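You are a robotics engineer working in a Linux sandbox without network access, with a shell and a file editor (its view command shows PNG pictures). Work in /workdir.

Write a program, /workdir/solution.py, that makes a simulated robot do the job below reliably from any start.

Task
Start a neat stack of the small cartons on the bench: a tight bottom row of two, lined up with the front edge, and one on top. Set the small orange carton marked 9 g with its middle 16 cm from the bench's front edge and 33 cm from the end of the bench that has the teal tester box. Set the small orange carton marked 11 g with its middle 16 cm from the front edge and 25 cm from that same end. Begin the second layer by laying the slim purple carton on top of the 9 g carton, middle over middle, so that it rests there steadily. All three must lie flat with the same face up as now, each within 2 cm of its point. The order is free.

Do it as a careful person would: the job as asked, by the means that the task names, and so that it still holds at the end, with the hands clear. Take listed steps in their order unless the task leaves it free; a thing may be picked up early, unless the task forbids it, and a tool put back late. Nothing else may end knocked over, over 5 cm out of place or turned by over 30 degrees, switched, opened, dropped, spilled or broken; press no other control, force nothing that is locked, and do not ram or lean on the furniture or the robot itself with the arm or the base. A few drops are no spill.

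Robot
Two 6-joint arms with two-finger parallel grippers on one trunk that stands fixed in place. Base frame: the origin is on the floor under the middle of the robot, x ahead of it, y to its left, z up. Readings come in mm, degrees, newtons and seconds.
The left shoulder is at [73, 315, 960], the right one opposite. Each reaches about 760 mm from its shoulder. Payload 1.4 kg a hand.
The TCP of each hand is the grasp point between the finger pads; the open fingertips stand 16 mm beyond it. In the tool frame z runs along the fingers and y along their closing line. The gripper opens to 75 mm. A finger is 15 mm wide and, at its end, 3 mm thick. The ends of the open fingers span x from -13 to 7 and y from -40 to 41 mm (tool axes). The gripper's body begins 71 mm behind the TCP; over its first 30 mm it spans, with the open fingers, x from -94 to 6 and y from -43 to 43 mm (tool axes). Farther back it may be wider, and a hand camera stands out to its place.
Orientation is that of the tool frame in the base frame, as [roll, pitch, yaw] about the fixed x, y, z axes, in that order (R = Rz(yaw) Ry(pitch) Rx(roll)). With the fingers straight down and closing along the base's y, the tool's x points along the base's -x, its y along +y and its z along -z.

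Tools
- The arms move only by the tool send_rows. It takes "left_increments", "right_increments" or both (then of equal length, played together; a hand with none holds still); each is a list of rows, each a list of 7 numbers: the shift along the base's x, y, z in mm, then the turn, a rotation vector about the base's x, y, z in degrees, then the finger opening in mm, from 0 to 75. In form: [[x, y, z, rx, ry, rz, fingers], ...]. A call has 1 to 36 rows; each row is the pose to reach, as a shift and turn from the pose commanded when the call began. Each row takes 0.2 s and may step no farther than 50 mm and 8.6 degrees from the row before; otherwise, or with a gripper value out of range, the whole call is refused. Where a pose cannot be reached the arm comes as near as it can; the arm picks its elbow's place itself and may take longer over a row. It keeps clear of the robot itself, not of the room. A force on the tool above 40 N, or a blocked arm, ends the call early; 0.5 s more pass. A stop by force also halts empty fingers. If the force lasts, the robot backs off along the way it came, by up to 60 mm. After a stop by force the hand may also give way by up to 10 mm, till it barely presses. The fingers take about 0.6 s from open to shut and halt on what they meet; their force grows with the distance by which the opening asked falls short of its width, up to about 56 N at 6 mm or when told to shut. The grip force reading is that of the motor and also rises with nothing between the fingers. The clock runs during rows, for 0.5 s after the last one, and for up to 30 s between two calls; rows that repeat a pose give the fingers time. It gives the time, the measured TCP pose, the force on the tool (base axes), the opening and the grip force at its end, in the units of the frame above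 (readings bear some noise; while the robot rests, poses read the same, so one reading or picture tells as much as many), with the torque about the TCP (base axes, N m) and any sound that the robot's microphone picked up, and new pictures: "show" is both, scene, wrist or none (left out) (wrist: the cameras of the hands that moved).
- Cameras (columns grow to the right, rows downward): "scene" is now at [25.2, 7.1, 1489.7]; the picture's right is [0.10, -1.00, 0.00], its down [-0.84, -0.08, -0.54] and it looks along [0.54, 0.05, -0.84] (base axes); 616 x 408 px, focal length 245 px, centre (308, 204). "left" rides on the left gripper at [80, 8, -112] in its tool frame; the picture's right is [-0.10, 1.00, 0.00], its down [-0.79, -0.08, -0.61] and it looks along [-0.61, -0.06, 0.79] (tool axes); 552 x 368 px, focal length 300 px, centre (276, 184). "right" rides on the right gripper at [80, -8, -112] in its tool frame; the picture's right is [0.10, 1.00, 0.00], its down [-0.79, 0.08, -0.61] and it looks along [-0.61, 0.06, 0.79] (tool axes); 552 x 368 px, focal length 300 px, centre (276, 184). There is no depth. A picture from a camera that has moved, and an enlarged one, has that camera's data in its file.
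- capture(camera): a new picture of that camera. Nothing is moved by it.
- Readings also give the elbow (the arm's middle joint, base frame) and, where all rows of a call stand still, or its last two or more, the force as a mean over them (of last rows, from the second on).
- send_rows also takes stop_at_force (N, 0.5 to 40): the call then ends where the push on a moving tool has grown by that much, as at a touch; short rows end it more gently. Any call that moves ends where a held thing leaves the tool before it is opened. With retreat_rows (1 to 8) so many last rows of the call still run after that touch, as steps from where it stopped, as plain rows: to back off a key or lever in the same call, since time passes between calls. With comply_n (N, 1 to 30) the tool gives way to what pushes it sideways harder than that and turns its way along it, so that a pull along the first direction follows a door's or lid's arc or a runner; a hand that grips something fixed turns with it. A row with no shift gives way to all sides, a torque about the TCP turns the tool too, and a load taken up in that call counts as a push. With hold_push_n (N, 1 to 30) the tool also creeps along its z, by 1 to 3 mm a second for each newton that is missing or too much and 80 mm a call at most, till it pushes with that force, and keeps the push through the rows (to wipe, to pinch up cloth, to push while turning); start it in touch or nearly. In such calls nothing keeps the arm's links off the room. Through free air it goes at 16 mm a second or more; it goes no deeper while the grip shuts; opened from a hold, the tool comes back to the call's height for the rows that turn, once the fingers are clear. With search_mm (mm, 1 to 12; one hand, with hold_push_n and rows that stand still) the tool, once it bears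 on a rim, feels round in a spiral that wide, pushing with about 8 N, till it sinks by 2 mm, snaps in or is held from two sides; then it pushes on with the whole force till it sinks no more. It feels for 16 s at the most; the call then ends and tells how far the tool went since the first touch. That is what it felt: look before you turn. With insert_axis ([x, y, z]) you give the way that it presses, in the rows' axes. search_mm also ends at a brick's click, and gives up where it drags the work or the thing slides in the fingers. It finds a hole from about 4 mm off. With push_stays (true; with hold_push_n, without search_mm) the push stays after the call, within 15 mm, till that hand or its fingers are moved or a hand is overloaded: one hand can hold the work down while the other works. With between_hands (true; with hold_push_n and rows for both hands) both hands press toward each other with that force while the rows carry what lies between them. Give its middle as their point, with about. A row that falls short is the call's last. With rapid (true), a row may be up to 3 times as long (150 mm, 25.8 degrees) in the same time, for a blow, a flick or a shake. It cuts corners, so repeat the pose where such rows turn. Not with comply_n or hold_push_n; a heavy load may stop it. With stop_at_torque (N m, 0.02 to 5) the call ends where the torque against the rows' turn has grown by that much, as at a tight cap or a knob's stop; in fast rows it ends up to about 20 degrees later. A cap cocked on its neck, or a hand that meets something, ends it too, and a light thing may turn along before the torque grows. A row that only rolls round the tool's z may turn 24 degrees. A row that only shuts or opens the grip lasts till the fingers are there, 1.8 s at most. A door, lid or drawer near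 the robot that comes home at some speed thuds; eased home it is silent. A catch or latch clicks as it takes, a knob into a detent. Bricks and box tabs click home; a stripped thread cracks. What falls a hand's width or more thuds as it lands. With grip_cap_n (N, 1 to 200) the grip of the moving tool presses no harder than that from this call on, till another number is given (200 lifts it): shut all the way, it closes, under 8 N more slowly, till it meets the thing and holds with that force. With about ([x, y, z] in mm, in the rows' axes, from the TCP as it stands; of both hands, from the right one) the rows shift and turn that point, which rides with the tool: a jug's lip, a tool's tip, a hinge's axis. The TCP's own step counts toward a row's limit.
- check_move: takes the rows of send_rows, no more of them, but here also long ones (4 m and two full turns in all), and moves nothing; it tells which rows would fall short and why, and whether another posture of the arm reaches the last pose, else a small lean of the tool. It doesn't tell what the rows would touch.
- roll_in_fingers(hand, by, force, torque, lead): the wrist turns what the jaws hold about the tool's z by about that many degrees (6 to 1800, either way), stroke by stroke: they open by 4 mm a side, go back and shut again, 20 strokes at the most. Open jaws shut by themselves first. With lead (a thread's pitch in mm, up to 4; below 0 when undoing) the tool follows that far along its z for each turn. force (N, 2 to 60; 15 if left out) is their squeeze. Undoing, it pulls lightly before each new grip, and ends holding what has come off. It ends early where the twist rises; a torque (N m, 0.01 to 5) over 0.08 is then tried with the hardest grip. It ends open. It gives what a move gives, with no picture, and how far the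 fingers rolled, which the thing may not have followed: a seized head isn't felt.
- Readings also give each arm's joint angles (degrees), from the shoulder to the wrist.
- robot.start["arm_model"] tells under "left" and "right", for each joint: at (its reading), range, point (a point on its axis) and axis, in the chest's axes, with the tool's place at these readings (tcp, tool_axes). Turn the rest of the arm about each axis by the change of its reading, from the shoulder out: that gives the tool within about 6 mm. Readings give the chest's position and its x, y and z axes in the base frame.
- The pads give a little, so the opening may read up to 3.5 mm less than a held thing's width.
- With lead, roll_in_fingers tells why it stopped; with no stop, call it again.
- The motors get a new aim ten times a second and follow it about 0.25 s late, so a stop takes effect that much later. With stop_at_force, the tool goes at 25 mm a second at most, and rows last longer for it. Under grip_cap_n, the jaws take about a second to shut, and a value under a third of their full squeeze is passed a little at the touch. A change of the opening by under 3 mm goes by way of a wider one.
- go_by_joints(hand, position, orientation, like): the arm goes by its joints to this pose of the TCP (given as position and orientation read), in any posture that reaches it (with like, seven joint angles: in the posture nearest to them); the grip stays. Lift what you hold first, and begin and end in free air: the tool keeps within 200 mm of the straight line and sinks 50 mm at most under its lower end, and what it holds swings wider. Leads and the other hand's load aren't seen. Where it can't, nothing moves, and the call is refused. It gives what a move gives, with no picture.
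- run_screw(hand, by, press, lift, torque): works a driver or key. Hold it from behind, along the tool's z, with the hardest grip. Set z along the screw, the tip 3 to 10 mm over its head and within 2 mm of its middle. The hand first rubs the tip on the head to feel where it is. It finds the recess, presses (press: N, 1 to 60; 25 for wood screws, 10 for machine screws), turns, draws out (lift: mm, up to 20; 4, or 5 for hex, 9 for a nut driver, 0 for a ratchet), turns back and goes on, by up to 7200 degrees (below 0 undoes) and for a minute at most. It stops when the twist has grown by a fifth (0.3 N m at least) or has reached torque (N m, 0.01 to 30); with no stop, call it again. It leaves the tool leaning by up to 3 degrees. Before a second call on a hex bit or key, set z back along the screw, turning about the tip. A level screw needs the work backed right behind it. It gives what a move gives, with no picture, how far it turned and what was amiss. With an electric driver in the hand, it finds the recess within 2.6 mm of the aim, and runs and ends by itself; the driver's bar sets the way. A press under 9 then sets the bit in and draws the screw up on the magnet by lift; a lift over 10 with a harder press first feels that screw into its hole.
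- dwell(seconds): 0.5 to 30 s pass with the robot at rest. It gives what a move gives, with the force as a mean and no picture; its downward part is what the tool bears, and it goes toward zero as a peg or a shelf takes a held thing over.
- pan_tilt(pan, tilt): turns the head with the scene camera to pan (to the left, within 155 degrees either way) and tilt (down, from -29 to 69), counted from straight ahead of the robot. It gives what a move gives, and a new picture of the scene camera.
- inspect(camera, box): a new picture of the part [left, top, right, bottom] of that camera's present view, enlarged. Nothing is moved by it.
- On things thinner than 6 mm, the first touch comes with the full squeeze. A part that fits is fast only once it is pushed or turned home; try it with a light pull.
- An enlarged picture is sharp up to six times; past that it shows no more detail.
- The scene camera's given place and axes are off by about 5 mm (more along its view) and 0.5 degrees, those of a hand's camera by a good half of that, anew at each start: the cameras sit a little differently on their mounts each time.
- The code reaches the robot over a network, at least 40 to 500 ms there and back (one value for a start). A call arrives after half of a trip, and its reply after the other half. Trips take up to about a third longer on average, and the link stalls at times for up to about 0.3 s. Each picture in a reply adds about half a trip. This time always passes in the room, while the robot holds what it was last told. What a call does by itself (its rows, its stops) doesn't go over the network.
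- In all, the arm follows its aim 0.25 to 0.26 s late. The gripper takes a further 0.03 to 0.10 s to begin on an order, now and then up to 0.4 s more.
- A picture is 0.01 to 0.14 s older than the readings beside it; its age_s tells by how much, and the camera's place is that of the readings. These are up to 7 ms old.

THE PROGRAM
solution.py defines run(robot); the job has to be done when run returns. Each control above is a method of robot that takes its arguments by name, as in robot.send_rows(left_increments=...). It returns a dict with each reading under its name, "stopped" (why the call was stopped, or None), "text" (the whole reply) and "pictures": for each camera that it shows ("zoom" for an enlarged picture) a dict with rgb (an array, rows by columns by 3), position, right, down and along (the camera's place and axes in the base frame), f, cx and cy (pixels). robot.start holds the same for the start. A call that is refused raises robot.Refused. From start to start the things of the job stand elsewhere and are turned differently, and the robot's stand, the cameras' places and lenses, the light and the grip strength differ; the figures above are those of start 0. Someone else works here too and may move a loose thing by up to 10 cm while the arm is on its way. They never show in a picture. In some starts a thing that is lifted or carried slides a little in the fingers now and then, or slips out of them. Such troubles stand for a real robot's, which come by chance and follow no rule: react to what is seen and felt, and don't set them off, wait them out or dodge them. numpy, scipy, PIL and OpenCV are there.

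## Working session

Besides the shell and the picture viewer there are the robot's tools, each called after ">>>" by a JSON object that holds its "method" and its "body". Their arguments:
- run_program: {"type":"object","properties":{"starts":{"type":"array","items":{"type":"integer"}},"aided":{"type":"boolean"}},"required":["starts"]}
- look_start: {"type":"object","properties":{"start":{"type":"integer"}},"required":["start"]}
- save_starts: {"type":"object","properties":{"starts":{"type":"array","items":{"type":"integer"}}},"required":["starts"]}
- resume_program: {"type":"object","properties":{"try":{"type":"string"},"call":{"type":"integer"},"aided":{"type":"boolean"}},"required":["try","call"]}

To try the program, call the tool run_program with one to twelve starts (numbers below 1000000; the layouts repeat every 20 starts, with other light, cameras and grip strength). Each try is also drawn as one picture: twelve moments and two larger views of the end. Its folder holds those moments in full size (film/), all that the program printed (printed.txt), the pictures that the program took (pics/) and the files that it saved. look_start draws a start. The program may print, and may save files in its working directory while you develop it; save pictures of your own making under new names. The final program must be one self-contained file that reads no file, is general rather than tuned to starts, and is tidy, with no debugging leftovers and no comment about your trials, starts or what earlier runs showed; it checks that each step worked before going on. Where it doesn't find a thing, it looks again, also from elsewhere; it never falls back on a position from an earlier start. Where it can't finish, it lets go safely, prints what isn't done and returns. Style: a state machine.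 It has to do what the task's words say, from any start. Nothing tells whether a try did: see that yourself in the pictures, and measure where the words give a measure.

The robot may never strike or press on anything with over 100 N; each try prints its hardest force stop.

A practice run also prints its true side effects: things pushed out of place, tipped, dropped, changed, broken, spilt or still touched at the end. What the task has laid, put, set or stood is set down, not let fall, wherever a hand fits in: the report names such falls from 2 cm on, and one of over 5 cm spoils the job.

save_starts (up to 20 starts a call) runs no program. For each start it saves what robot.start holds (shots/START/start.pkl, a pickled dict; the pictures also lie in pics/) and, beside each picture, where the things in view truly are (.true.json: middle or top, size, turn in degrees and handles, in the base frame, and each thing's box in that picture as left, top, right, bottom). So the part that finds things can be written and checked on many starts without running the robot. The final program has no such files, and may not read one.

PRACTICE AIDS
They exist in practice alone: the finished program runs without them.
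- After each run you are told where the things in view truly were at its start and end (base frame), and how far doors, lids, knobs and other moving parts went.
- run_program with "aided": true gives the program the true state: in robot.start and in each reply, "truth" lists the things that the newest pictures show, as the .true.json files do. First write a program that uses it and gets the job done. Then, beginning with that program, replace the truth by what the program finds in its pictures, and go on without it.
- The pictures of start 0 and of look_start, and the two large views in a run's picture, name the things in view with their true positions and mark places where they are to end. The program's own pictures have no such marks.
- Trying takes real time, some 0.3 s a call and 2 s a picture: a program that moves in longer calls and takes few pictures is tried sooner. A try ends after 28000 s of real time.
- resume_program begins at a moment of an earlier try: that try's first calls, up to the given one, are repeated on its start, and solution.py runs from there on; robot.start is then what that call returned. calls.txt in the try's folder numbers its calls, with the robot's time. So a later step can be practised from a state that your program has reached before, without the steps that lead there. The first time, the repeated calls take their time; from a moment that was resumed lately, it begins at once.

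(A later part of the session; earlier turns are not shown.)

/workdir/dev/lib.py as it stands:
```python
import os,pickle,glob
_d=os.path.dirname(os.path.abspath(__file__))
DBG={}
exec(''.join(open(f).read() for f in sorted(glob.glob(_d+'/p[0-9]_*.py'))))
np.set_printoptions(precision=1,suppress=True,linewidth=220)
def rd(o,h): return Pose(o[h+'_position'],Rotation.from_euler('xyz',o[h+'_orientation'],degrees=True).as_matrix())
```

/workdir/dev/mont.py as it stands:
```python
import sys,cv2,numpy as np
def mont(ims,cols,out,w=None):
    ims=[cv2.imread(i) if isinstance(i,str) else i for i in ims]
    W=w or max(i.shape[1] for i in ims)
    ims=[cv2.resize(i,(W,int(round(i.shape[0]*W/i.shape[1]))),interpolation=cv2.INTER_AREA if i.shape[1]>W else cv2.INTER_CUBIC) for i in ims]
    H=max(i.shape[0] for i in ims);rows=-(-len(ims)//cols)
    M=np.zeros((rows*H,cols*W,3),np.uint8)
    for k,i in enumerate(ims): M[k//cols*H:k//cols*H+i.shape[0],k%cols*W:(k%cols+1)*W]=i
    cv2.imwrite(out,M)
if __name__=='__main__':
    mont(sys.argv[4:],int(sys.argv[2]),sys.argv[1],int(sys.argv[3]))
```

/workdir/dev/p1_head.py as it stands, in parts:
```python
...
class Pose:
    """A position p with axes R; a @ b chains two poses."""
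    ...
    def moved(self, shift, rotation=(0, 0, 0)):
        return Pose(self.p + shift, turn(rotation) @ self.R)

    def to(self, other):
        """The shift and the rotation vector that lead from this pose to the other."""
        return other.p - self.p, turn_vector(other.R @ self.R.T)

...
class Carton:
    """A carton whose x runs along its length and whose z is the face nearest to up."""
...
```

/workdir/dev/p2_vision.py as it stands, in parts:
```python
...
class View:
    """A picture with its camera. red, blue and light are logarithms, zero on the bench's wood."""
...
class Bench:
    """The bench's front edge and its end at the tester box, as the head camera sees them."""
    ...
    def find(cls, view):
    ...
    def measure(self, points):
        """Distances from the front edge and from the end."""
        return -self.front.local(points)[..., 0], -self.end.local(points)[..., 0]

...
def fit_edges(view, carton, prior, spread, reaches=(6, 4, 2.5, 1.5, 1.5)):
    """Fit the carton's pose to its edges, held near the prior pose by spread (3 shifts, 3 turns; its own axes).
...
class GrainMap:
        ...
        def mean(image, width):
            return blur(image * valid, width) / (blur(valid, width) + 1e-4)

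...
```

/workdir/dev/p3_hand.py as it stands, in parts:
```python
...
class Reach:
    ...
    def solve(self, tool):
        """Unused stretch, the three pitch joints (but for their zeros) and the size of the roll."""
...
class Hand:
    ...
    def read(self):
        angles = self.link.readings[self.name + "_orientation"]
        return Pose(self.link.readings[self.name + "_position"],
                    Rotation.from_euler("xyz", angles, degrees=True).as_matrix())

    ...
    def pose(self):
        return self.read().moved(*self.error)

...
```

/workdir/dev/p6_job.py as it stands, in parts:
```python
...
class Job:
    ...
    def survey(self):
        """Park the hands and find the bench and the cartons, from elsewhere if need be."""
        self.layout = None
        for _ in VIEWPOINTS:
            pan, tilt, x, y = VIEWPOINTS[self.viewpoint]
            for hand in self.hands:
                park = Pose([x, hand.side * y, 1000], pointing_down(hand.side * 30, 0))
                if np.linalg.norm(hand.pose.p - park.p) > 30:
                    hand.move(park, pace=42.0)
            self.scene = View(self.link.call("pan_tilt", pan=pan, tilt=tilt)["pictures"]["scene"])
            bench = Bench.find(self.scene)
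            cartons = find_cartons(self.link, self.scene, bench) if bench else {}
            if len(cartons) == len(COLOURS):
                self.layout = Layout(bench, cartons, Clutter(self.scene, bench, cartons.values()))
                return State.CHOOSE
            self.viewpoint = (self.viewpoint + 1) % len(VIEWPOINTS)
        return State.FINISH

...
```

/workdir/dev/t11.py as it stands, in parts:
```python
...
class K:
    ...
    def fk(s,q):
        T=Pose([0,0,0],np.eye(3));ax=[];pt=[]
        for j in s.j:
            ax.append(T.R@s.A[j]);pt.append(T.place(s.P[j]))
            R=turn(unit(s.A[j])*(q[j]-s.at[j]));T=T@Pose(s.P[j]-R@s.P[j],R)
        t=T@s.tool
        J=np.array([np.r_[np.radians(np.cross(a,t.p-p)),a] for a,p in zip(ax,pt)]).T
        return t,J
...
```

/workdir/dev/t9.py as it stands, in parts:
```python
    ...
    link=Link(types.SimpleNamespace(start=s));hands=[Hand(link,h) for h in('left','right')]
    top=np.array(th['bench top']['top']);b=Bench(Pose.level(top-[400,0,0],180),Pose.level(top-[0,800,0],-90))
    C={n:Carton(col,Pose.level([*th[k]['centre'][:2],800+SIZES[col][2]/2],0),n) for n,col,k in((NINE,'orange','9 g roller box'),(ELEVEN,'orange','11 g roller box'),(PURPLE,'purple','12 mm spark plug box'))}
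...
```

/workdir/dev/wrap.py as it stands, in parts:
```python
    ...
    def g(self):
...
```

```bash
cd /workdir/dev; cat > seq.py <<'E'
import sys,re,glob
for d in sys.argv[1:]:
    out=[]
    for l in open(d+'/trace.txt'):
        m=re.match(r'== (\w+) \[(\d+)\]',l)
        if m: out.append({'survey':'| S','choose':'','approach':'a','grasp':'g','carry':'c','set_down':'d','release':'r','retreat':'','put_back':'PUTBACK'}.get(m.group(1),m.group(1).upper())+(m.group(2) if m.group(1) in('survey',) else ''))
        m=re.match(r'\s+plan (\S+) .*?(left|right) c(\S+) lean(\d+) s(\S+)',l)
        if m: out.append(f'{m.group(1)}{m.group(2)[0].upper()}{m.group(4)}')
        if 'STRANGER' in l: out.append('STRANGER')
        if 'STOP' in l: out.append('STOP')
        if 'out of reach' in l: out.append('OOR')
    print(d.split('/')[-1],' '.join(o for o in out if o))
E
python3 seq.py ../runs/005_start?; awk '/== carry/{c++} c==2' ../runs/005_start1/trace.txt | cut -c1-170 | head -90
```

```text
005_start0 | S0 11R20 a g c d r | S30 9L20 a g c d r | S67 purpleL35 a g c d r | S108
005_start1 | S0 11R25 a g c d r | S35 9L25 a g c STOP r | S58
005_start2 | S0 9L20 a g c d r | S31 11R20 a g c d r | S63 purpleR25 a g c d r | S97
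005_start3 | S0 11R20 a g c d r | S31 9L20 a g c d r | S62 purpleR20 a g c d r | S98
005_start4 | S0 9L20 a g c d r | S37 11R15 a g | S52 11R15 a g c d r | S79 purpleR30 a g c d r | S115 purpleL20 a g c d r | S149
005_start5 | S0 9L20 a g c d r | S35 11R20 a g c d r | S71 purpleR30 a g c d r | S104
005_start6 | S0 9L20 a g c d r | S34 11R20 a g c d r | S63 purpleR20 a g c d r | S97
005_start7 | S0 9L20 a g c d r | S28 11R20 a g c d r | S73 purpleR25 a g c STOP r | S95 purpleR25 a g c d r | S129
== carry [52]
    [53] t77.8 l n4 d[-0.  -0.2 25.  -0.6  0.  -0.1  0. ] -> p[485.  137.4 828.5] F[ 0.1 -1.4 -3.1] w49.7 g21.9  
        miss [ -2.7   1.8 -13.5   0.9   1.4   0.2]
    [54] t78.8 l n2 d[ 2.7 -1.8 13.5 -0.9 -1.4 -0.2  0. ] -> p[488.5 135.4 842.9] F[-3.4  1.5 -2.6] w49.7 g21.9  
        miss [ 0.8 -0.2  0.9 -0.1  0.  -0.2]
      [55] fit orange q0.70 d[-2.1 -0.4  1.4  0.   0.7 -0. ] at[487.1 142.  838.3] yaw-0.4 tilt0.7 TRUE [491.0, 135.0, 836.0] 180.0 1
    [56] t85.8 l n30 d[ 18.  -96.   -2.2  -0.4  -0.7 -89.8   0. ] -> p[514.   39.3 855.7] F[ 4.1 -2.3  0.5] w24.2 g0.0 STOP stopped in row 30 (left hand): the held thing 
        miss [ 7.5 -0.1 15.  -0.   0.9  0.8]
    error [ 0.8  7.   5.5  1.1 -0.5 -2. ] held [514.2  48.4 851. ] yaw -89.4 tilt 0.9
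    TRUE [510.0, 48.0, 811.0] 100.0 0
== release [56]
    [57] t87.2 l n2 d[ 0.  0.  0.  0.  0.  0. 64.] -> p[514.   39.2 855.5] F[ 4.1 -1.4  1.2] w64.3 g0.1  
== retreat [57]
    [58] t89.3 l n8 d[-2.4 20.9 85.6  0.   0.   0.  64. ] -> p[511.6  60.1 943.8] F[-4.9  2.4 -1.4] w64.3 g0.0  
        miss [-2.8  1.5  2.7  0.1 -0.4  0.2]
== survey [58]
    [59] t93.4 l n17 d[-342.4  442.9   50.7   15.6   26.4  116.7   75. ] -> p[167.7 499.8 988.6] F[-0.1 -1.5 -0.5] w75.0 g0.1  
        miss [-1.5 -3.2 -5.9  1.7 -1.8 -0. ]
      [61] fit orange q0.94 d[-1.6  0.2  0.  -0.   0.   0.6] at[508.8  53.7 811. ] yaw-80.4 tilt0.0
      [61] fit orange q0.65 d[ 1.7 -0.2 -0.   0.  -0.   0.6] at[494.5  51.6 833. ] yaw-80.4 tilt0.0
      [62] fit orange q0.21 d[ 0.6  1.9  0.  -0.   0.   4.8] at[725.4 663.  811. ] yaw85.8 tilt0.0
      [62] fit orange q0.18 d[ 3.   2.6 -0.   0.   0.  10.6] at[709.2 642.5 833. ] yaw85.6 tilt0.0
      [63] fit orange q0.20 d[ 2.4 -1.4  0.  -0.  -0.   0.9] at[732.3 506.5 811. ] yaw96.9 tilt0.0
      [63] fit orange q0.19 d[-0.4 -0.6 -0.   0.   0.   0.8] at[706.6 491.  833. ] yaw96.8 tilt0.0
      [64] fit orange q0.13 d[ 2.6 -3.6 -0.  -0.  -0.   8.3] at[787.5 635.5 811. ] yaw38.3 tilt0.0
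      [64] fit orange q0.12 d[ 2.  -3.4 -0.   0.  -0.   8.1] at[764.1 616.9 833. ] yaw38.1 tilt0.0
      [65] fit purple q0.78 d[-2.4  1.4  0.   0.  -0.   2.6] at[ 637.3 -124.   811.5] yaw-0.4 tilt0.0
      [65] fit purple q0.66 d[ 3.2  1.5 -0.   0.   0.   5.7] at[ 619.  -119.9  833.5] yaw-0.3 tilt0.0
    [66] t100.2 l n3 d[-58.3  53.2   5.9  -1.7   1.8   0.   75. ] -> p[109.7 553.5 996.7] F[-1.  -3.2 -2.6] w75.0 g0.1  
        miss [0.5 0.5 2.2 0.2 0.  0.4]
    [67] t101.4 r n3 d[-60.1 -47.5  -5.5   4.   -0.7  -1.1  75. ] -> p[ 105.7 -563.7 1005.1] F[-0.9  3.4 -1.8] w74.8 g0.0  
        miss [-1.4 -0.2 -0.9 -0.3  0.5 -0. ]
      [69] fit orange q0.68 d[-0.3  1.   0.  -0.  -0.   2.7] at[511.3 -42.  811. ] yaw89.7 tilt0.0
      [69] fit orange q0.93 d[ 0.   0.4 -0.   0.   0.   3. ] at[495.9 -42.  833. ] yaw90.0 tilt0.0
      [70] fit orange q0.14 d[-1.1  0.4  0.   0.  -0.  -3.8] at[778.1 640.4 811. ] yaw20.2 tilt0.0
      [70] fit orange q0.14 d[-0.4  1.1 -0.   0.   0.  -4.2] at[752.5 619.5 833. ] yaw19.8 tilt0.0
      [71] fit orange q0.34 d[-0.5  0.3  0.  -0.  -0.   0.8] at[788.8 505.5 811. ] yaw6.8 tilt0.0
      [71] fit orange q0.33 d[ 2.7  3.2 -0.   0.   0.  -5.2] at[763.3 489.2 833. ] yaw6.8 tilt0.0
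      [72] fit orange q0.01 d[ 4.2  0.2  0.   0.   0.  -8.3] at[745.4 552.1 811. ] yaw30.7 tilt0.0
      [72] fit orange q0.01 d[-0.8  3.   0.   0.  -0.  -9.7] at[715.2 532.2 833. ] yaw44.3 tilt0.0
      [73] fit purple q0.94 d[ 0.8  0.3  0.   0.  -0.   2.9] at[ 640.2 -121.3  811.5] yaw-0.1 tilt0.0
      [73] fit purple q0.79 d[ 4.4  0.1 -0.   0.   0.   2.7] at[ 621.8 -118.4  833.5] yaw-0.3 tilt0.0
      [75] fit orange q0.93 d[ 0.3  0.8 -0.   0.   0.   0.7] at[505.8  50.3 811. ] yaw-80.3 tilt0.0
      [75] fit orange q0.64 d[ 1.7  0.2 -0.  -0.  -0.   3.2] at[492.  49. 833.] yaw-80.8 tilt0.0
      [76] fit orange q0.28 d[ 7.2  0.6  0.  -0.  -0.   4.9] at[737.3 648.  811. ] yaw-4.1 tilt0.0
      [76] fit orange q0.28 d[ 5.7 -0.6 -0.   0.  -0.   1.8] at[713.2 629.2 833. ] yaw-4.2 tilt0.0
      [77] fit orange q0.18 d[ 3.5  1.2  0.  -0.  -0.   1. ] at[742.7 504.4 811. ] yaw-83.0 tilt0.0
      [77] fit orange q0.18 d[10.2  1.6 -0.   0.   0.  -2. ] at[714.8 489.8 833. ] yaw-83.0 tilt0.0
      [78] fit orange q0.24 d[-1.9  0.5  0.  -0.  -0.  -3.4] at[505.6 -30.  811. ] yaw-90.4 tilt0.0
      [78] fit orange q0.35 d[-1.8 -0.  -0.   0.   0.   3.1] at[490.5 -29.1 833. ] yaw-89.9 tilt0.0
      [79] fit purple q0.74 d[-0.5  1.2  0.   0.  -0.   2.4] at[ 634.2 -127.   811.5] yaw-0.6 tilt0.0
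      [79] fit purple q0.66 d[ 3.   1.3 -0.   0.   0.   5.7] at[ 616.4 -121.9  833.5] yaw-0.3 tilt0.0
    [80] t114.2 l n2 d[-30.7 -20.9  -2.4  -0.4   0.   -0.3  75. ] -> p[ 81.3 536.9 993.8] F[1.3 3.1 2. ] w75.0 g0.0  
        miss [ 2.1  3.9 -0.7 -0.5  0.2  0.1]
    [81] t115.2 r n2 d[-28.8  20.6   0.6   0.3  -0.5   0.   75. ] -> p[  77.  -545.  1005.8] F[ 0.9 -2.4  1. ] w74.8 g0.0  
        miss [-0.1 -1.5 -0.2  0.4  0.2 -0. ]
      [83] fit orange q0.67 d[-0.2  0.4  0.   0.  -0.   3.1] at[511.  -44.7 811. ] yaw-89.9 tilt0.0
      [83] fit orange q0.90 d[ 0.1 -0.2 -0.  -0.   0.   2.8] at[495.  -43.8 833. ] yaw-90.2 tilt0.0
      [84] fit orange q0.36 d[ 0.5  0.3  0.  -0.  -0.  -1.1] at[780.8 649.9 811. ] yaw-4.1 tilt0.0
      [84] fit orange q0.38 d[ 1.5  1.4 -0.   0.   0.   4.8] at[754.6 629.6 833. ] yaw-4.2 tilt0.0
      [85] fit orange q0.21 d[ 1.4  4.5  0.  -0.  -0.   9.9] at[748.9 508.7 811. ] yaw-83.1 tilt0.0
      [85] fit orange q0.04 d[ 0.8  2.4 -0.   0.  -0.   0.4] at[726.2 490.  833. ] yaw-92.6 tilt0.0
      [86] fit orange q0.18 d[ 3.6 -2.9  0.   0.   0.  13.8] at[737.8 682.7 811. ] yaw85.8 tilt0.0
      [86] fit orange q0.18 d[ 2.  -4.  -0.  -0.   0.  13.7] at[712.7 658.8 833. ] yaw85.7 tilt0.0
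      [87] fit purple q0.71 d[ 1.2 -0.5  0.   0.  -0.   2.6] at[ 640.4 -124.6  811.5] yaw-0.4 tilt0.0
      [87] fit purple q0.66 d[ 4.5 -0.3 -0.   0.   0.   2.7] at[ 621.1 -120.3  833.5] yaw-0.3 tilt0.0
```

```bash
cd /workdir/dev; grep STOP ../runs/005_start[17]/trace.txt | cut -c1-420; cat > pics.py <<'E'
import sys,pickle,numpy as np
from mont import mont
# usage: pics.py cols width run:n run:n ...
ims=[];C={}
for a in sys.argv[3:]:
    r,n=a.split(':')
    if r not in C: C[r]=pickle.load(open(f'/workdir/runs/{r}/log.pkl','rb'))
    ims.append(np.ascontiguousarray(list(C[r][int(n)][2]['pictures'].values())[0]['rgb'][...,::-1]))
mont(ims,int(sys.argv[1]),'/tmp/m.png',int(sys.argv[2]))
E
python3 pics.py 2 616 005_start1:60 005_start1:61 005_start1:69 005_start1:78
```

```text
../runs/005_start1/trace.txt:    [56] t85.8 l n30 d[ 18.  -96.   -2.2  -0.4  -0.7 -89.8   0. ] -> p[514.   39.3 855.7] F[ 4.1 -2.3  0.5] w24.2 g0.0 STOP stopped in row 30 (left hand): the held thing left the tool; the commanded pose is now the measured one 
../runs/005_start7/trace.txt:    [94] t139.0 r n30 d[-96.2  50.5  -1.5  -0.1   0.1  91.    0. ] -> p[494.  -16.3 867.2] F[-8.5 -6.6 -1.1] w0.2 g0.1 STOP stopped in row 8 (right hand): the held thing left the tool; the commanded pose is now the measured one 
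```

View /tmp/m.png

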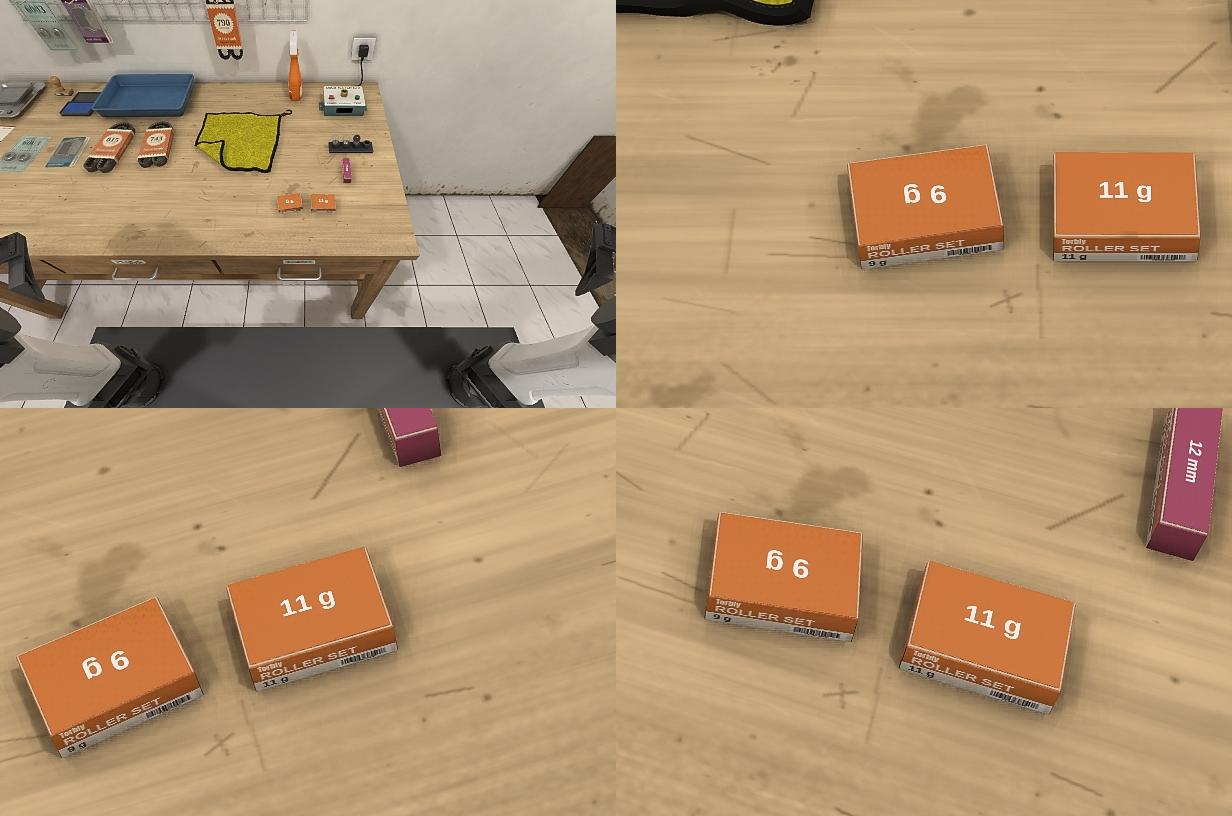

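```bash
cd /workdir/dev; cat > tr.py <<'E'
import sys,re
d,a,b=sys.argv[1],int(sys.argv[2]),int(sys.argv[3]);n=0;L=open(f'/workdir/runs/{d}/trace.txt').read().split('\n')
for i,l in enumerate(L):
    m=re.search(r'\[(\d+)\]',l)
    if m:n=int(m.group(1))
    if not a<=n<=b or l.strip().startswith('miss'):continue
    m=re.match(r'\s+\[(\d+)\] t\S+ (\w) n(\d+) d\[(.*?)\] -> p\[(.*?)\] F\[(.*?)\] w(\S+) g(\S+)(.*)',l)
    if m:
        f=lambda s,k=3:' '.join('%.0f'%float(x) for x in s.split()[:k])
        ms=re.search(r'miss \[(.*)\]',L[i+1])
        l=f"[{m[1]}] d({f(m[4],6)}) z{float(m[5].split()[2]):.0f} Fz{float(m[6].split()[2]):.0f} w{m[7]}"+(f" miss({f(ms[1])})" if ms else '')+m[9][:60].rstrip()
    print(re.sub(r'\s+',' ',l).replace('[ ','[')[:150])
E
python3 tr.py 005_start4 44 52; python3 tr.py 005_start4 96 120 | grep -v "fit orange"; echo; python3 tr.py 005_start7 44 73
```

```text
[44] d(273 365 -111 -4 -15 30) z896 Fz2 w75.0 miss(2 3 7)
 [45] fit orange q0.97 d[0.3 -0.9 -1.6 0.6 -1.2 3.7] at[437.3 -150.7 809.4] yaw0.7 tilt1.3 TRUE [436.0, -152.0, 811.0] 180.0 0
[46] d(2 -8 -16 -0 -1 1) z877 Fz3 w75.0 miss(-2 1 -3)
[47] d(2 -1 3 0 -0 0) z877 Fz-1 w75.0 miss(-1 -1 -3)
[48] d(1 1 3 0 -0 0) z878 Fz-1 w75.0 miss(1 -1 -2)
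 [49] fit orange q0.90 d[-0.3 -0.2 0.7 -1.3 -0.1 2.7] at[431.7 -147. 811.7] yaw-0.3 tilt1.3 TRUE [436.0, -152.0, 811.0] 180.0 0
== grasp [49]
[50] d(11 1 -56 -1 -0 -1) z829 Fz1 w75.0 miss(2 1 6)
 [51] fit orange q0.00 d[0. 0. 0. 0. 0. 0.] at[431. -157.8 811. ] yaw-12.0 tilt0.0 TRUE [396.0, -77.0, 811.0] 179.0 0
 error [-4.9 5.6 0.6 0.6 1.3 -0.4] held
 TRUE [396.0, -77.0, 811.0] 179.0 0
== retreat [51]
[52] d(-12 -0 88 0 0 0) z902 Fz-1 w75.0 miss(-1 -3 -15)
== survey [52]
[96] d(-4 -3 -2 1 1 0) z820 Fz2 w49.2 miss(3 1 -3)
 [97] fit purple q0.70 d[3.6 -0.1 0.5 -1.6 -3.4 -3.9] at[532.1 -46.5 812. ] yaw-0.9 tilt3.8 TRUE [548.0, -51.0, 811.0] 180.0 0
[98] d(0 0 0 0 0 0) z820 Fz1 w22.3
 error [-1.1 4.3 -1.3 -1.5 4.6 0.6] held [540.6 -46.9 811.5] yaw 0.8 tilt 1.8
 TRUE [548.0, -52.0, 812.0] 180.0 2
== carry [98]
[99] d(-0 1 38 -2 -0 -1) z841 Fz-3 w22.3 miss(-6 -5 -17)
[100] d(6 5 17 1 -2 -0) z859 Fz-3 w22.3 miss(0 -0 1)
 [101] fit purple q0.98 d[7.1 0.2 0.9 -0. 3.9 -0. ] at[548.1 -46.6 851.5] yaw0.2 tilt4.3 TRUE [549.0, -54.0, 850.0] 179.0 0
[102] d(-94 89 -2 4 -3 90) z871 Fz-1 w22.3 miss(4 0 14)
 error [-1.1 4.3 -1.3 -1.5 4.6 0.6] held [459.7 41.5 863.1] yaw 88.7 tilt 7.8
 TRUE [462.0, 33.0, 859.0] -92.0 8
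== set_down [102]
 [103] fit purple q1.00 d[0.4 1.8 -4.2 4. -0.1 -0.5] at[460.1 43.3 858.9] yaw88.3 tilt10.6 TRUE [462.0, 33.0, 859.0] -92.0 8
 grain 0.88 d[-4.9 -2.2 -3.4 0.5 -4.2 -1.3]
[104] d(0 1 -6 -9 -2 2) z868 Fz-2 w22.3 miss(-1 2 2)
[105] d(1 -2 -10 -1 -1 -0) z854 Fz1 w22.3 miss(-1 -0 -3)
[106] d(1 0 3 0 -0 -0) z854 Fz1 w22.3 miss(0 -0 -3)
[107] d(-0 0 3 0 -0 -0) z854 Fz-1 w22.3 miss(-1 -0 -3)
 [108] fit purple q0.98 d[0.5 -0.8 -1.8 2.4 0. -0. ] at[456.4 39.5 836.8] yaw90.0 tilt2.0 TRUE [462.0, 33.0, 840.0] -89.0 1
 grain 0.85 d[-0.7 0.4 -0.7 -0. -0.1 0.2]
[109] d(1 1 5 -2 -0 -0) z869 Fz-1 w22.3 miss(3 0 9)
[110] d(-3 -0 -9 -1 1 0) z858 Fz-1 w22.3 miss(-1 -0 -1)
[111] d(1 0 -9 0 -0 0) z854 Fz2 w22.3 miss(1 1 4)
[112] d(-1 -1 -4 0 0 0) z847 Fz2 w22.3 miss(-1 0 -2)
 [113] fit purple q0.85 d[0.3 0.5 -0.4 0.3 0. -0. ] at[456.2 41.3 829. ] yaw90.2 tilt0.2 TRUE [463.0, 34.0, 834.0] -90.0 1
 grain 0.85 d[0.5 -0.7 0.7 0. -0.1 -0.1]
 error [-6.2 1.8 -4.7 -1.1 0.2 -0.7] held [456.7 40.6 829.7] yaw 90.0 tilt 0.2
 TRUE [463.0, 34.0, 834.0] -90.0 1
== release [113]
[114] d(0 0 0 0 0 0) z844 Fz0 w37.4
== retreat [114]
[115] d(0 -18 86 0 0 0) z918 Fz-4 w37.4 miss(-2 2 -12)
== survey [115]
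[116] d(-283 -536 86 -15 24 -118) z1017 Fz-2 w75.1 miss(4 -0 13)
 [120] fit purple q0.77 d[-3. -0.1 0. 0. -0. -5.6] at[470. 37.9 811.5] yaw-89.6 tilt0.0
 [120] fit purple q0.83 d[-2.6 -1.2 -0. -0. -0. -5.5] at[456.2 35.7 833.5] yaw-89.5 tilt0.0
 11 g carton [455.4 -41.3 811. ] yaw 89.6 tilt 0.0 off [-1.2 -0.9 -0. ]
 purple carton [456.2 35.7 833.5] yaw -89.5 tilt 0.0 off [-1. -5.1 -0. ]
 9 g carton [457.2 40.8 811. ] yaw -89.8 tilt 0.0 off [0.7 1.3 -0. ]
== choose [120]
 plan purple carton left c3.6 lean20 s0 o49.0 h38 goal[457.2 40.8 833.5] -90

 [44] fit orange q0.70 d[0.3 0.4 0.5 -0.2 -0.2 3.1] at[346.8 -115. 811.5] yaw-0.0 tilt0.3 TRUE [356.0, -112.0, 811.0] 180.0 0
[45] d(2 2 3 0 -0 0) z823 Fz3 w75.0 miss(2 1 -0)
 [46] fit orange q0.78 d[1.7 0.1 -0.4 0. 0.1 2.9] at[346.2 -115.3 810.6] yaw-0.1 tilt0.1 TRUE [356.0, -112.0, 811.0] 180.0 0
[47] d(0 0 0 0 0 0) z824 Fz-1 w49.6
 error [-11. -0.8 -0.1 2.6 -0.3 -0.6] held [346.5 -115.1 811. ] yaw 0.2 tilt 0.0
 TRUE [356.0, -111.0, 811.0] 180.0 0
== carry [47]
[48] d(0 -0 25 -0 0 -0) z839 Fz-3 w49.6 miss(-4 -3 -9)
[49] d(4 3 9 1 -1 -0) z848 Fz-2 w49.6 miss(0 0 -1)
 [50] fit orange q0.72 d[-0.4 1. 0.4 0. 0.3 -0. ] at[346.2 -114. 835.4] yaw-0.0 tilt0.3 TRUE [356.0, -111.0, 834.0] 180.0 0
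[51] d(51 50 1 0 -0 90) z856 Fz-0 w49.6 miss(1 1 8)
 error [-11. -0.8 -0.1 2.6 -0.3 -0.6] held [402.2 -68.2 843.2] yaw 89.5 tilt 3.7
 TRUE [411.0, -63.0, 843.0] -91.0 3
== set_down [51]
 [52] fit orange q0.78 d[0.1 0. 0.5 -0. 0. -0. ] at[402.3 -68.1 843.7] yaw89.5 tilt3.7 TRUE [411.0, -63.0, 843.0] -91.0 3
 grain 0.80 d[-0.1 2.3 -1.2 -1. -0.4 -0.5]
[53] d(-1 13 -7 -2 2 1) z849 Fz-1 w49.6 miss(1 -0 0)
[54] d(-1 0 -17 -0 -0 -0) z836 Fz1 w49.6 miss(2 1 4)
[55] d(-2 -1 -4 -0 0 -0) z831 Fz1 w49.6 miss(-0 1 -1)
[56] d(0 -1 1 0 0 0) z830 Fz-0 w49.6 miss(-1 -0 -2)
 [57] fit orange q0.67 d[-0.6 -0.2 -0.8 -1.2 0. -0. ] at[399.1 -54.4 816.3] yaw89.8 tilt1.5 TRUE [409.0, -53.0, 817.0] -90.0 1
 grain 0.73 d[1.4 -1.9 -0.7 -0. 0.1 -0.3]
[58] d(0 2 4 2 -0 0) z829 Fz-1 w49.6 miss(-1 -1 -5)
[59] d(1 1 5 1 -0 0) z829 Fz-3 w49.6 miss(-2 -0 -4)
[60] d(2 0 -6 1 -0 -0) z826 Fz-2 w49.6 miss(1 1 3)
 [61] fit orange q0.64 d[-0.1 0.4 0.2 0.4 0. 0. ] at[401.2 -52.6 812.1] yaw90.0 tilt0.7 TRUE [408.0, -48.0, 813.0] -90.0 1
 grain 0.70 d[-1.3 1.4 0. -0.1 0. 0.2]
[62] d(1 -2 7 -1 0 -0) z828 Fz-3 w49.6 miss(-3 -2 -6)
[63] d(3 2 6 -0 -1 0) z834 Fz-2 w49.6 miss(1 0 1)
[64] d(-1 -0 -1 -0 0 0) z835 Fz-2 w49.6 miss(1 1 2)
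 [65] fit orange q0.66 d[0.7 -0.5 0. -0.2 0. -0. ] at[402.4 -53.4 821.2] yaw89.9 tilt0.3 TRUE [411.0, -51.0, 822.0] -90.0 1
 grain 0.80 d[0.3 -0.7 -0.2 0.1 0. -0.1]
[66] d(-2 0 -2 0 0 0) z835 Fz-1 w49.6 miss(1 -0 2)
[67] d(-1 0 -2 0 0 -0) z833 Fz-2 w49.6 miss(-0 -1 -0)
[68] d(0 1 -10 0 -0 -0) z829 Fz-1 w49.6 miss(1 0 6)
[69] d(-1 -0 -6 -0 1 0) z828 Fz0 w49.6 miss(2 1 5)
[70] d(-2 -1 -5 -1 1 -0) z824 Fz1 w49.6 miss(1 0 1)
 [71] fit orange q0.58 d[-0.3 -0.7 2.2 2. -0. 0. ] at[400.9 -54.2 812.2] yaw89.8 tilt2.3 TRUE [410.0, -51.0, 812.0] -90.0 1
 grain 0.69 d[0.6 -0.4 0.6 0. -0.1 -0.1]
 error [-10. -0.1 -1.6 1.7 -0.6 -1.2] held [401.6 -54.6 812.7] yaw 89.8 tilt 2.3
 TRUE [410.0, -51.0, 812.0] -90.0 1
== release [71]
[72] d(0 0 0 0 0 0) z824 Fz2 w63.6
== retreat [72]
[73] d(-0 -17 87 0 0 0) z899 Fz-2 w63.6 miss(-4 1 -12)
== survey [73]
```

```bash
cd /workdir/dev; cat > t14.py <<'E'
from t11 import *
from scipy.optimize import least_squares
def ik(k,q,T):
    q=q.copy()
    for _ in range(5):
        t,J=k.fk(q);d=np.linalg.solve(J,np.r_[t.to(T)]);q[k.j]+=np.clip(d,-15,15)
        if abs(d).max()<0.01:break
    return q
D={}
for path in sorted(glob.glob('../runs/005_start*')):
    L=pickle.load(open(path+'/log.pkl','rb'));s=L[0][2];chest=Pose(s['chest position'],np.array(s['chest axes']).T)
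    for h in('left','right'):
        k=K(s['arm_model'][h],chest);cmd=rd(s,h);q=np.array(s[h+'_joint angles']);qc=ik(k,q,cmd);e0=np.zeros(6);rows=[]
        for n,(c,kw,o) in enumerate(L):
            if c=='send_rows' and h+'_increments' in kw:
                P=[qc[k.j]]
                for r in kw[h+'_increments']:
                    T=cmd.moved(np.array(r[:3]),r[3:6]);qc=ik(k,qc,T);P.append(qc[k.j])
                cmd=T;q=np.array(o[h+'_joint angles']);re=rd(o,h);qr=ik(k,q,re)
                if o['stopped']: cmd=re;qc=qr;e0=np.zeros(6);continue
                e=(qc-qr)[k.j];t,J=k.fk(qr)
                rows.append(dict(n=n,P=np.array(P),e0=e0,e=e,J=J,z=re.p[2],q=qr[k.j],w=o[h+'_gripper_width'],F=o[h+'_wrist_force']));e0=e
        D[path[-6:],h]=rows
pickle.dump(D,open('/tmp/D.pkl','wb'))
E
python3 t14.py; cat > t15.py <<'E'
import pickle,numpy as np
from scipy.optimize import least_squares
np.set_printoptions(precision=2,suppress=True,linewidth=200)
D=pickle.load(open('/tmp/D.pkl','rb'))
def pred(r,d,b,g):
    e=r['e0'].copy()
    for s in np.diff(r['P'],axis=0): e=np.clip(e+g*s,b-d,b+d)
    return e
def fit(R):
    f=lambda x:np.concatenate([pred(r,x[:6],x[6:12],x[12:])-r['e'] for r in R])
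    x=least_squares(f,np.r_[[.5]*6,[0]*6,[.7]*6],loss='soft_l1',f_scale=.2).x;return x
ALL=[r for R in D.values() for r in R]
x=fit(ALL);print(x.reshape(3,6))
def rep(R,x):
    a=np.array([r['J']@(r['e']-r['e0']) for r in R]);b=np.array([r['J']@(r['e']-pred(r,x[:6],x[6:12],x[12:])) for r in R]);c=np.array([r['J']@r['e'] for r in R])
    return a,b,c
for nm,v in zip(('now','model','absolute'),rep(ALL,x)): print(nm,'rms',np.sqrt((v**2).mean(0)),'p99',np.percentile(abs(v),99,axis=0))
for k,R in D.items():
    if len(R)>15: y=fit(R);print(k,len(R),y[:6],y[6:12])
E
python3 t15.py
```

```text
[[ 0.2   0.76  0.47  0.34  0.35  0.25]
 [ 0.02 -0.18 -0.17 -0.05 -0.04 -0.02]
 [ 0.49  0.94  0.73  0.59  0.65  0.83]]
now rms [2.04 1.46 5.92 0.44 0.7  0.28] p99 [ 6.52  4.35 16.95  1.22  1.94  0.96]
model rms [1.08 0.89 1.59 0.19 0.24 0.15] p99 [2.88 2.82 4.25 0.62 0.59 0.42]
absolute rms [2.26 1.74 5.8  0.46 0.69 0.26] p99 [ 5.88  4.01 13.34  1.06  1.73  0.77]
('start0', 'left') 50 [0.15 0.76 0.56 0.4  0.4  0.34] [ 0.01 -0.15 -0.19  0.04 -0.03 -0.07]
('start0', 'right') 17 [0.18 0.85 0.48 0.39 0.18 0.19] [ 0.02 -0.28 -0.08 -0.04 -0.03 -0.04]
('start1', 'right') 24 [-0.83  0.74  0.42  0.45  0.2  -0.11] [ 0.85 -0.19 -0.41  0.08  0.    0.16]
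('start2', 'left') 19 [0.15 0.54 0.29 0.14 0.41 0.18] [ 0.06 -0.14 -0.05 -0.28 -0.04  0.03]
('start2', 'right') 40 [0.21 0.74 0.52 0.37 0.38 0.34] [-0.02 -0.18 -0.35  0.06 -0.03 -0.  ]
('start3', 'left') 20 [0.31 0.79 0.53 0.47 0.24 0.28] [ 0.01 -0.2   0.19 -0.36  0.05  0.11]
('start3', 'right') 41 [-1.45  0.73  0.41 -4.89  0.33  0.29] [ 1.5  -0.02 -0.53  5.03 -0.07 -0.01]
('start4', 'left') 43 [0.23 0.79 0.52 0.38 0.29 0.26] [ 0.05 -0.29 -0.06 -0.19 -0.01 -0.06]
('start4', 'right') 45 [0.22 0.77 0.43 0.38 0.35 0.28] [-0.04 -0.25 -0.02 -0.11 -0.04 -0.05]
('start5', 'left') 21 [-0.96  0.7   0.35  0.31  0.31 -0.3 ] [ 1.02 -0.14 -0.21 -0.08  0.08  0.33]
('start5', 'right') 43 [0.21 0.8  0.52 0.36 0.35 0.17] [ 0.02 -0.25 -0.18 -0.09  0.01 -0.09]
('start6', 'left') 21 [0.24 0.83 0.79 0.61 0.31 0.27] [-0.08 -0.07 -0.36  0.01 -0.03 -0.14]
('start6', 'right') 39 [0.18 0.79 0.48 0.29 0.39 0.28] [ 0.01 -0.28 -0.08 -0.04 -0.09  0.01]
('start7', 'left') 16 [0.21 0.53 0.43 0.27 0.31 0.28] [ 0.   -0.09 -0.02 -0.13  0.03 -0.01]
('start7', 'right') 62 [0.24 0.79 0.38 0.31 0.34 0.32] [ 0.05 -0.26 -0.09 -0.09 -0.11 -0.06]
```

```bash
cd /workdir/dev; cat > t16.py <<'E'
from lib import *
import re
np.set_printoptions(precision=1,suppress=True,linewidth=220)
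for path in sorted(glob.glob('../runs/005_start*')):
    L=pickle.load(open(path+'/log.pkl','rb'));C=pickle.load(open(path+'/ctx.pkl','rb'))
    T={t['name']:t for t in L[0][2]['truth']};top=np.array(T['bench top'].get('top') or T['bench top']['centre'])
    scene=View(next(o for c,k,o in L if c=='pan_tilt')['pictures']['scene']);b=Bench.find(scene)
    out=[];dz=[]
    for c in C:
        if c['state']=='survey' and c['n']<12 and abs(c['fit'][0][2]-811)<1 and c['q']>0.6:
            v=View(L[c['n']][2]['pictures']['zoom']);k=Carton(c['colour'],Pose(*c['fit']))
            q,f=fit_edges(v,k,k.pose,(60,60,60,.01,.01,20),(2.5,1.5,1.5,1.5))
            t=min((t for t in T.values() if 'box' in t['name']),key=lambda t:np.linalg.norm(np.array(t['centre'])-k.pose.p))
            true=np.array([t['centre'][0]-(top[0]-400),t['centre'][1]-(top[1]-800)]);m=np.array(b.measure(k.pose.p))
            out.append(f"{t['name'][:2]} dz{f.pose.p[2]-k.pose.p[2]:5.1f} q{c['q']:.2f}>{q:.2f} e({m[0]-true[0]:4.1f},{m[1]-true[1]:4.1f})/{true[1]:.0f}={(m[1]/true[1]-1)*680:5.1f}")
    print(path[-6:],' | '.join(sorted(out)))
E
python3 t16.py
```

```text
start0 11 dz  1.1 q0.92>0.92 e( 0.7, 0.6)/178=  2.4 | 12 dz-15.7 q0.68>0.73 e( 1.4, 1.6)/314=  3.5 | 9  dz -0.3 q1.00>1.00 e( 0.2, 3.1)/673=  3.1
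start1 11 dz  9.1 q0.69>0.94 e( 1.6, 0.9)/127=  4.9 | 12 dz  7.8 q0.77>0.81 e( 2.9, 2.2)/173=  8.8 | 9  dz  1.0 q0.88>0.89 e( 1.0, 2.9)/437=  4.5
start2 11 dz -1.9 q0.82>0.83 e(-2.0,-1.2)/66=-12.2 | 12 dz-10.6 q0.60>0.68 e(-2.8,-1.9)/164= -7.8 | 9  dz-10.7 q0.79>0.99 e(-1.7,-5.8)/484= -8.1
start3 11 dz  1.4 q0.76>0.86 e( 0.2,-1.5)/135= -7.4 | 12 dz -0.8 q0.62>0.62 e( 1.2,-1.0)/209= -3.3 | 9  dz  0.2 q0.96>0.96 e( 0.3,-0.6)/578= -0.7
start4 11 dz-11.9 q0.79>0.97 e(-1.7,-3.4)/148=-15.8 | 12 dz-12.7 q0.80>0.91 e(-4.2,-4.4)/249=-12.1 | 9  dz-17.3 q0.66>1.00 e(-2.7,-10.6)/520=-13.8
start5 11 dz  1.8 q0.96>0.99 e(-1.1,-0.1)/150= -0.7 | 12 dz  2.9 q0.95>0.94 e(-1.1, 0.2)/242=  0.6 | 9  dz -4.5 q0.99>0.99 e(-0.7,-1.6)/515= -2.2
start6 11 dz  3.9 q0.85>0.95 e( 0.5,-0.5)/130= -2.4 | 12 dz -0.0 q0.67>0.66 e( 1.2,-0.1)/179= -0.4 | 9  dz -3.9 q0.94>0.90 e( 0.4, 0.3)/544=  0.4
start7 11 dz -2.4 q0.80>0.86 e( 0.2,-0.5)/188= -1.9 | 12 dz -0.9 q0.90>0.92 e( 0.7, 1.0)/279=  2.4 | 9  dz -5.6 q0.98>0.96 e( 0.2, 0.4)/576=  0.5
```

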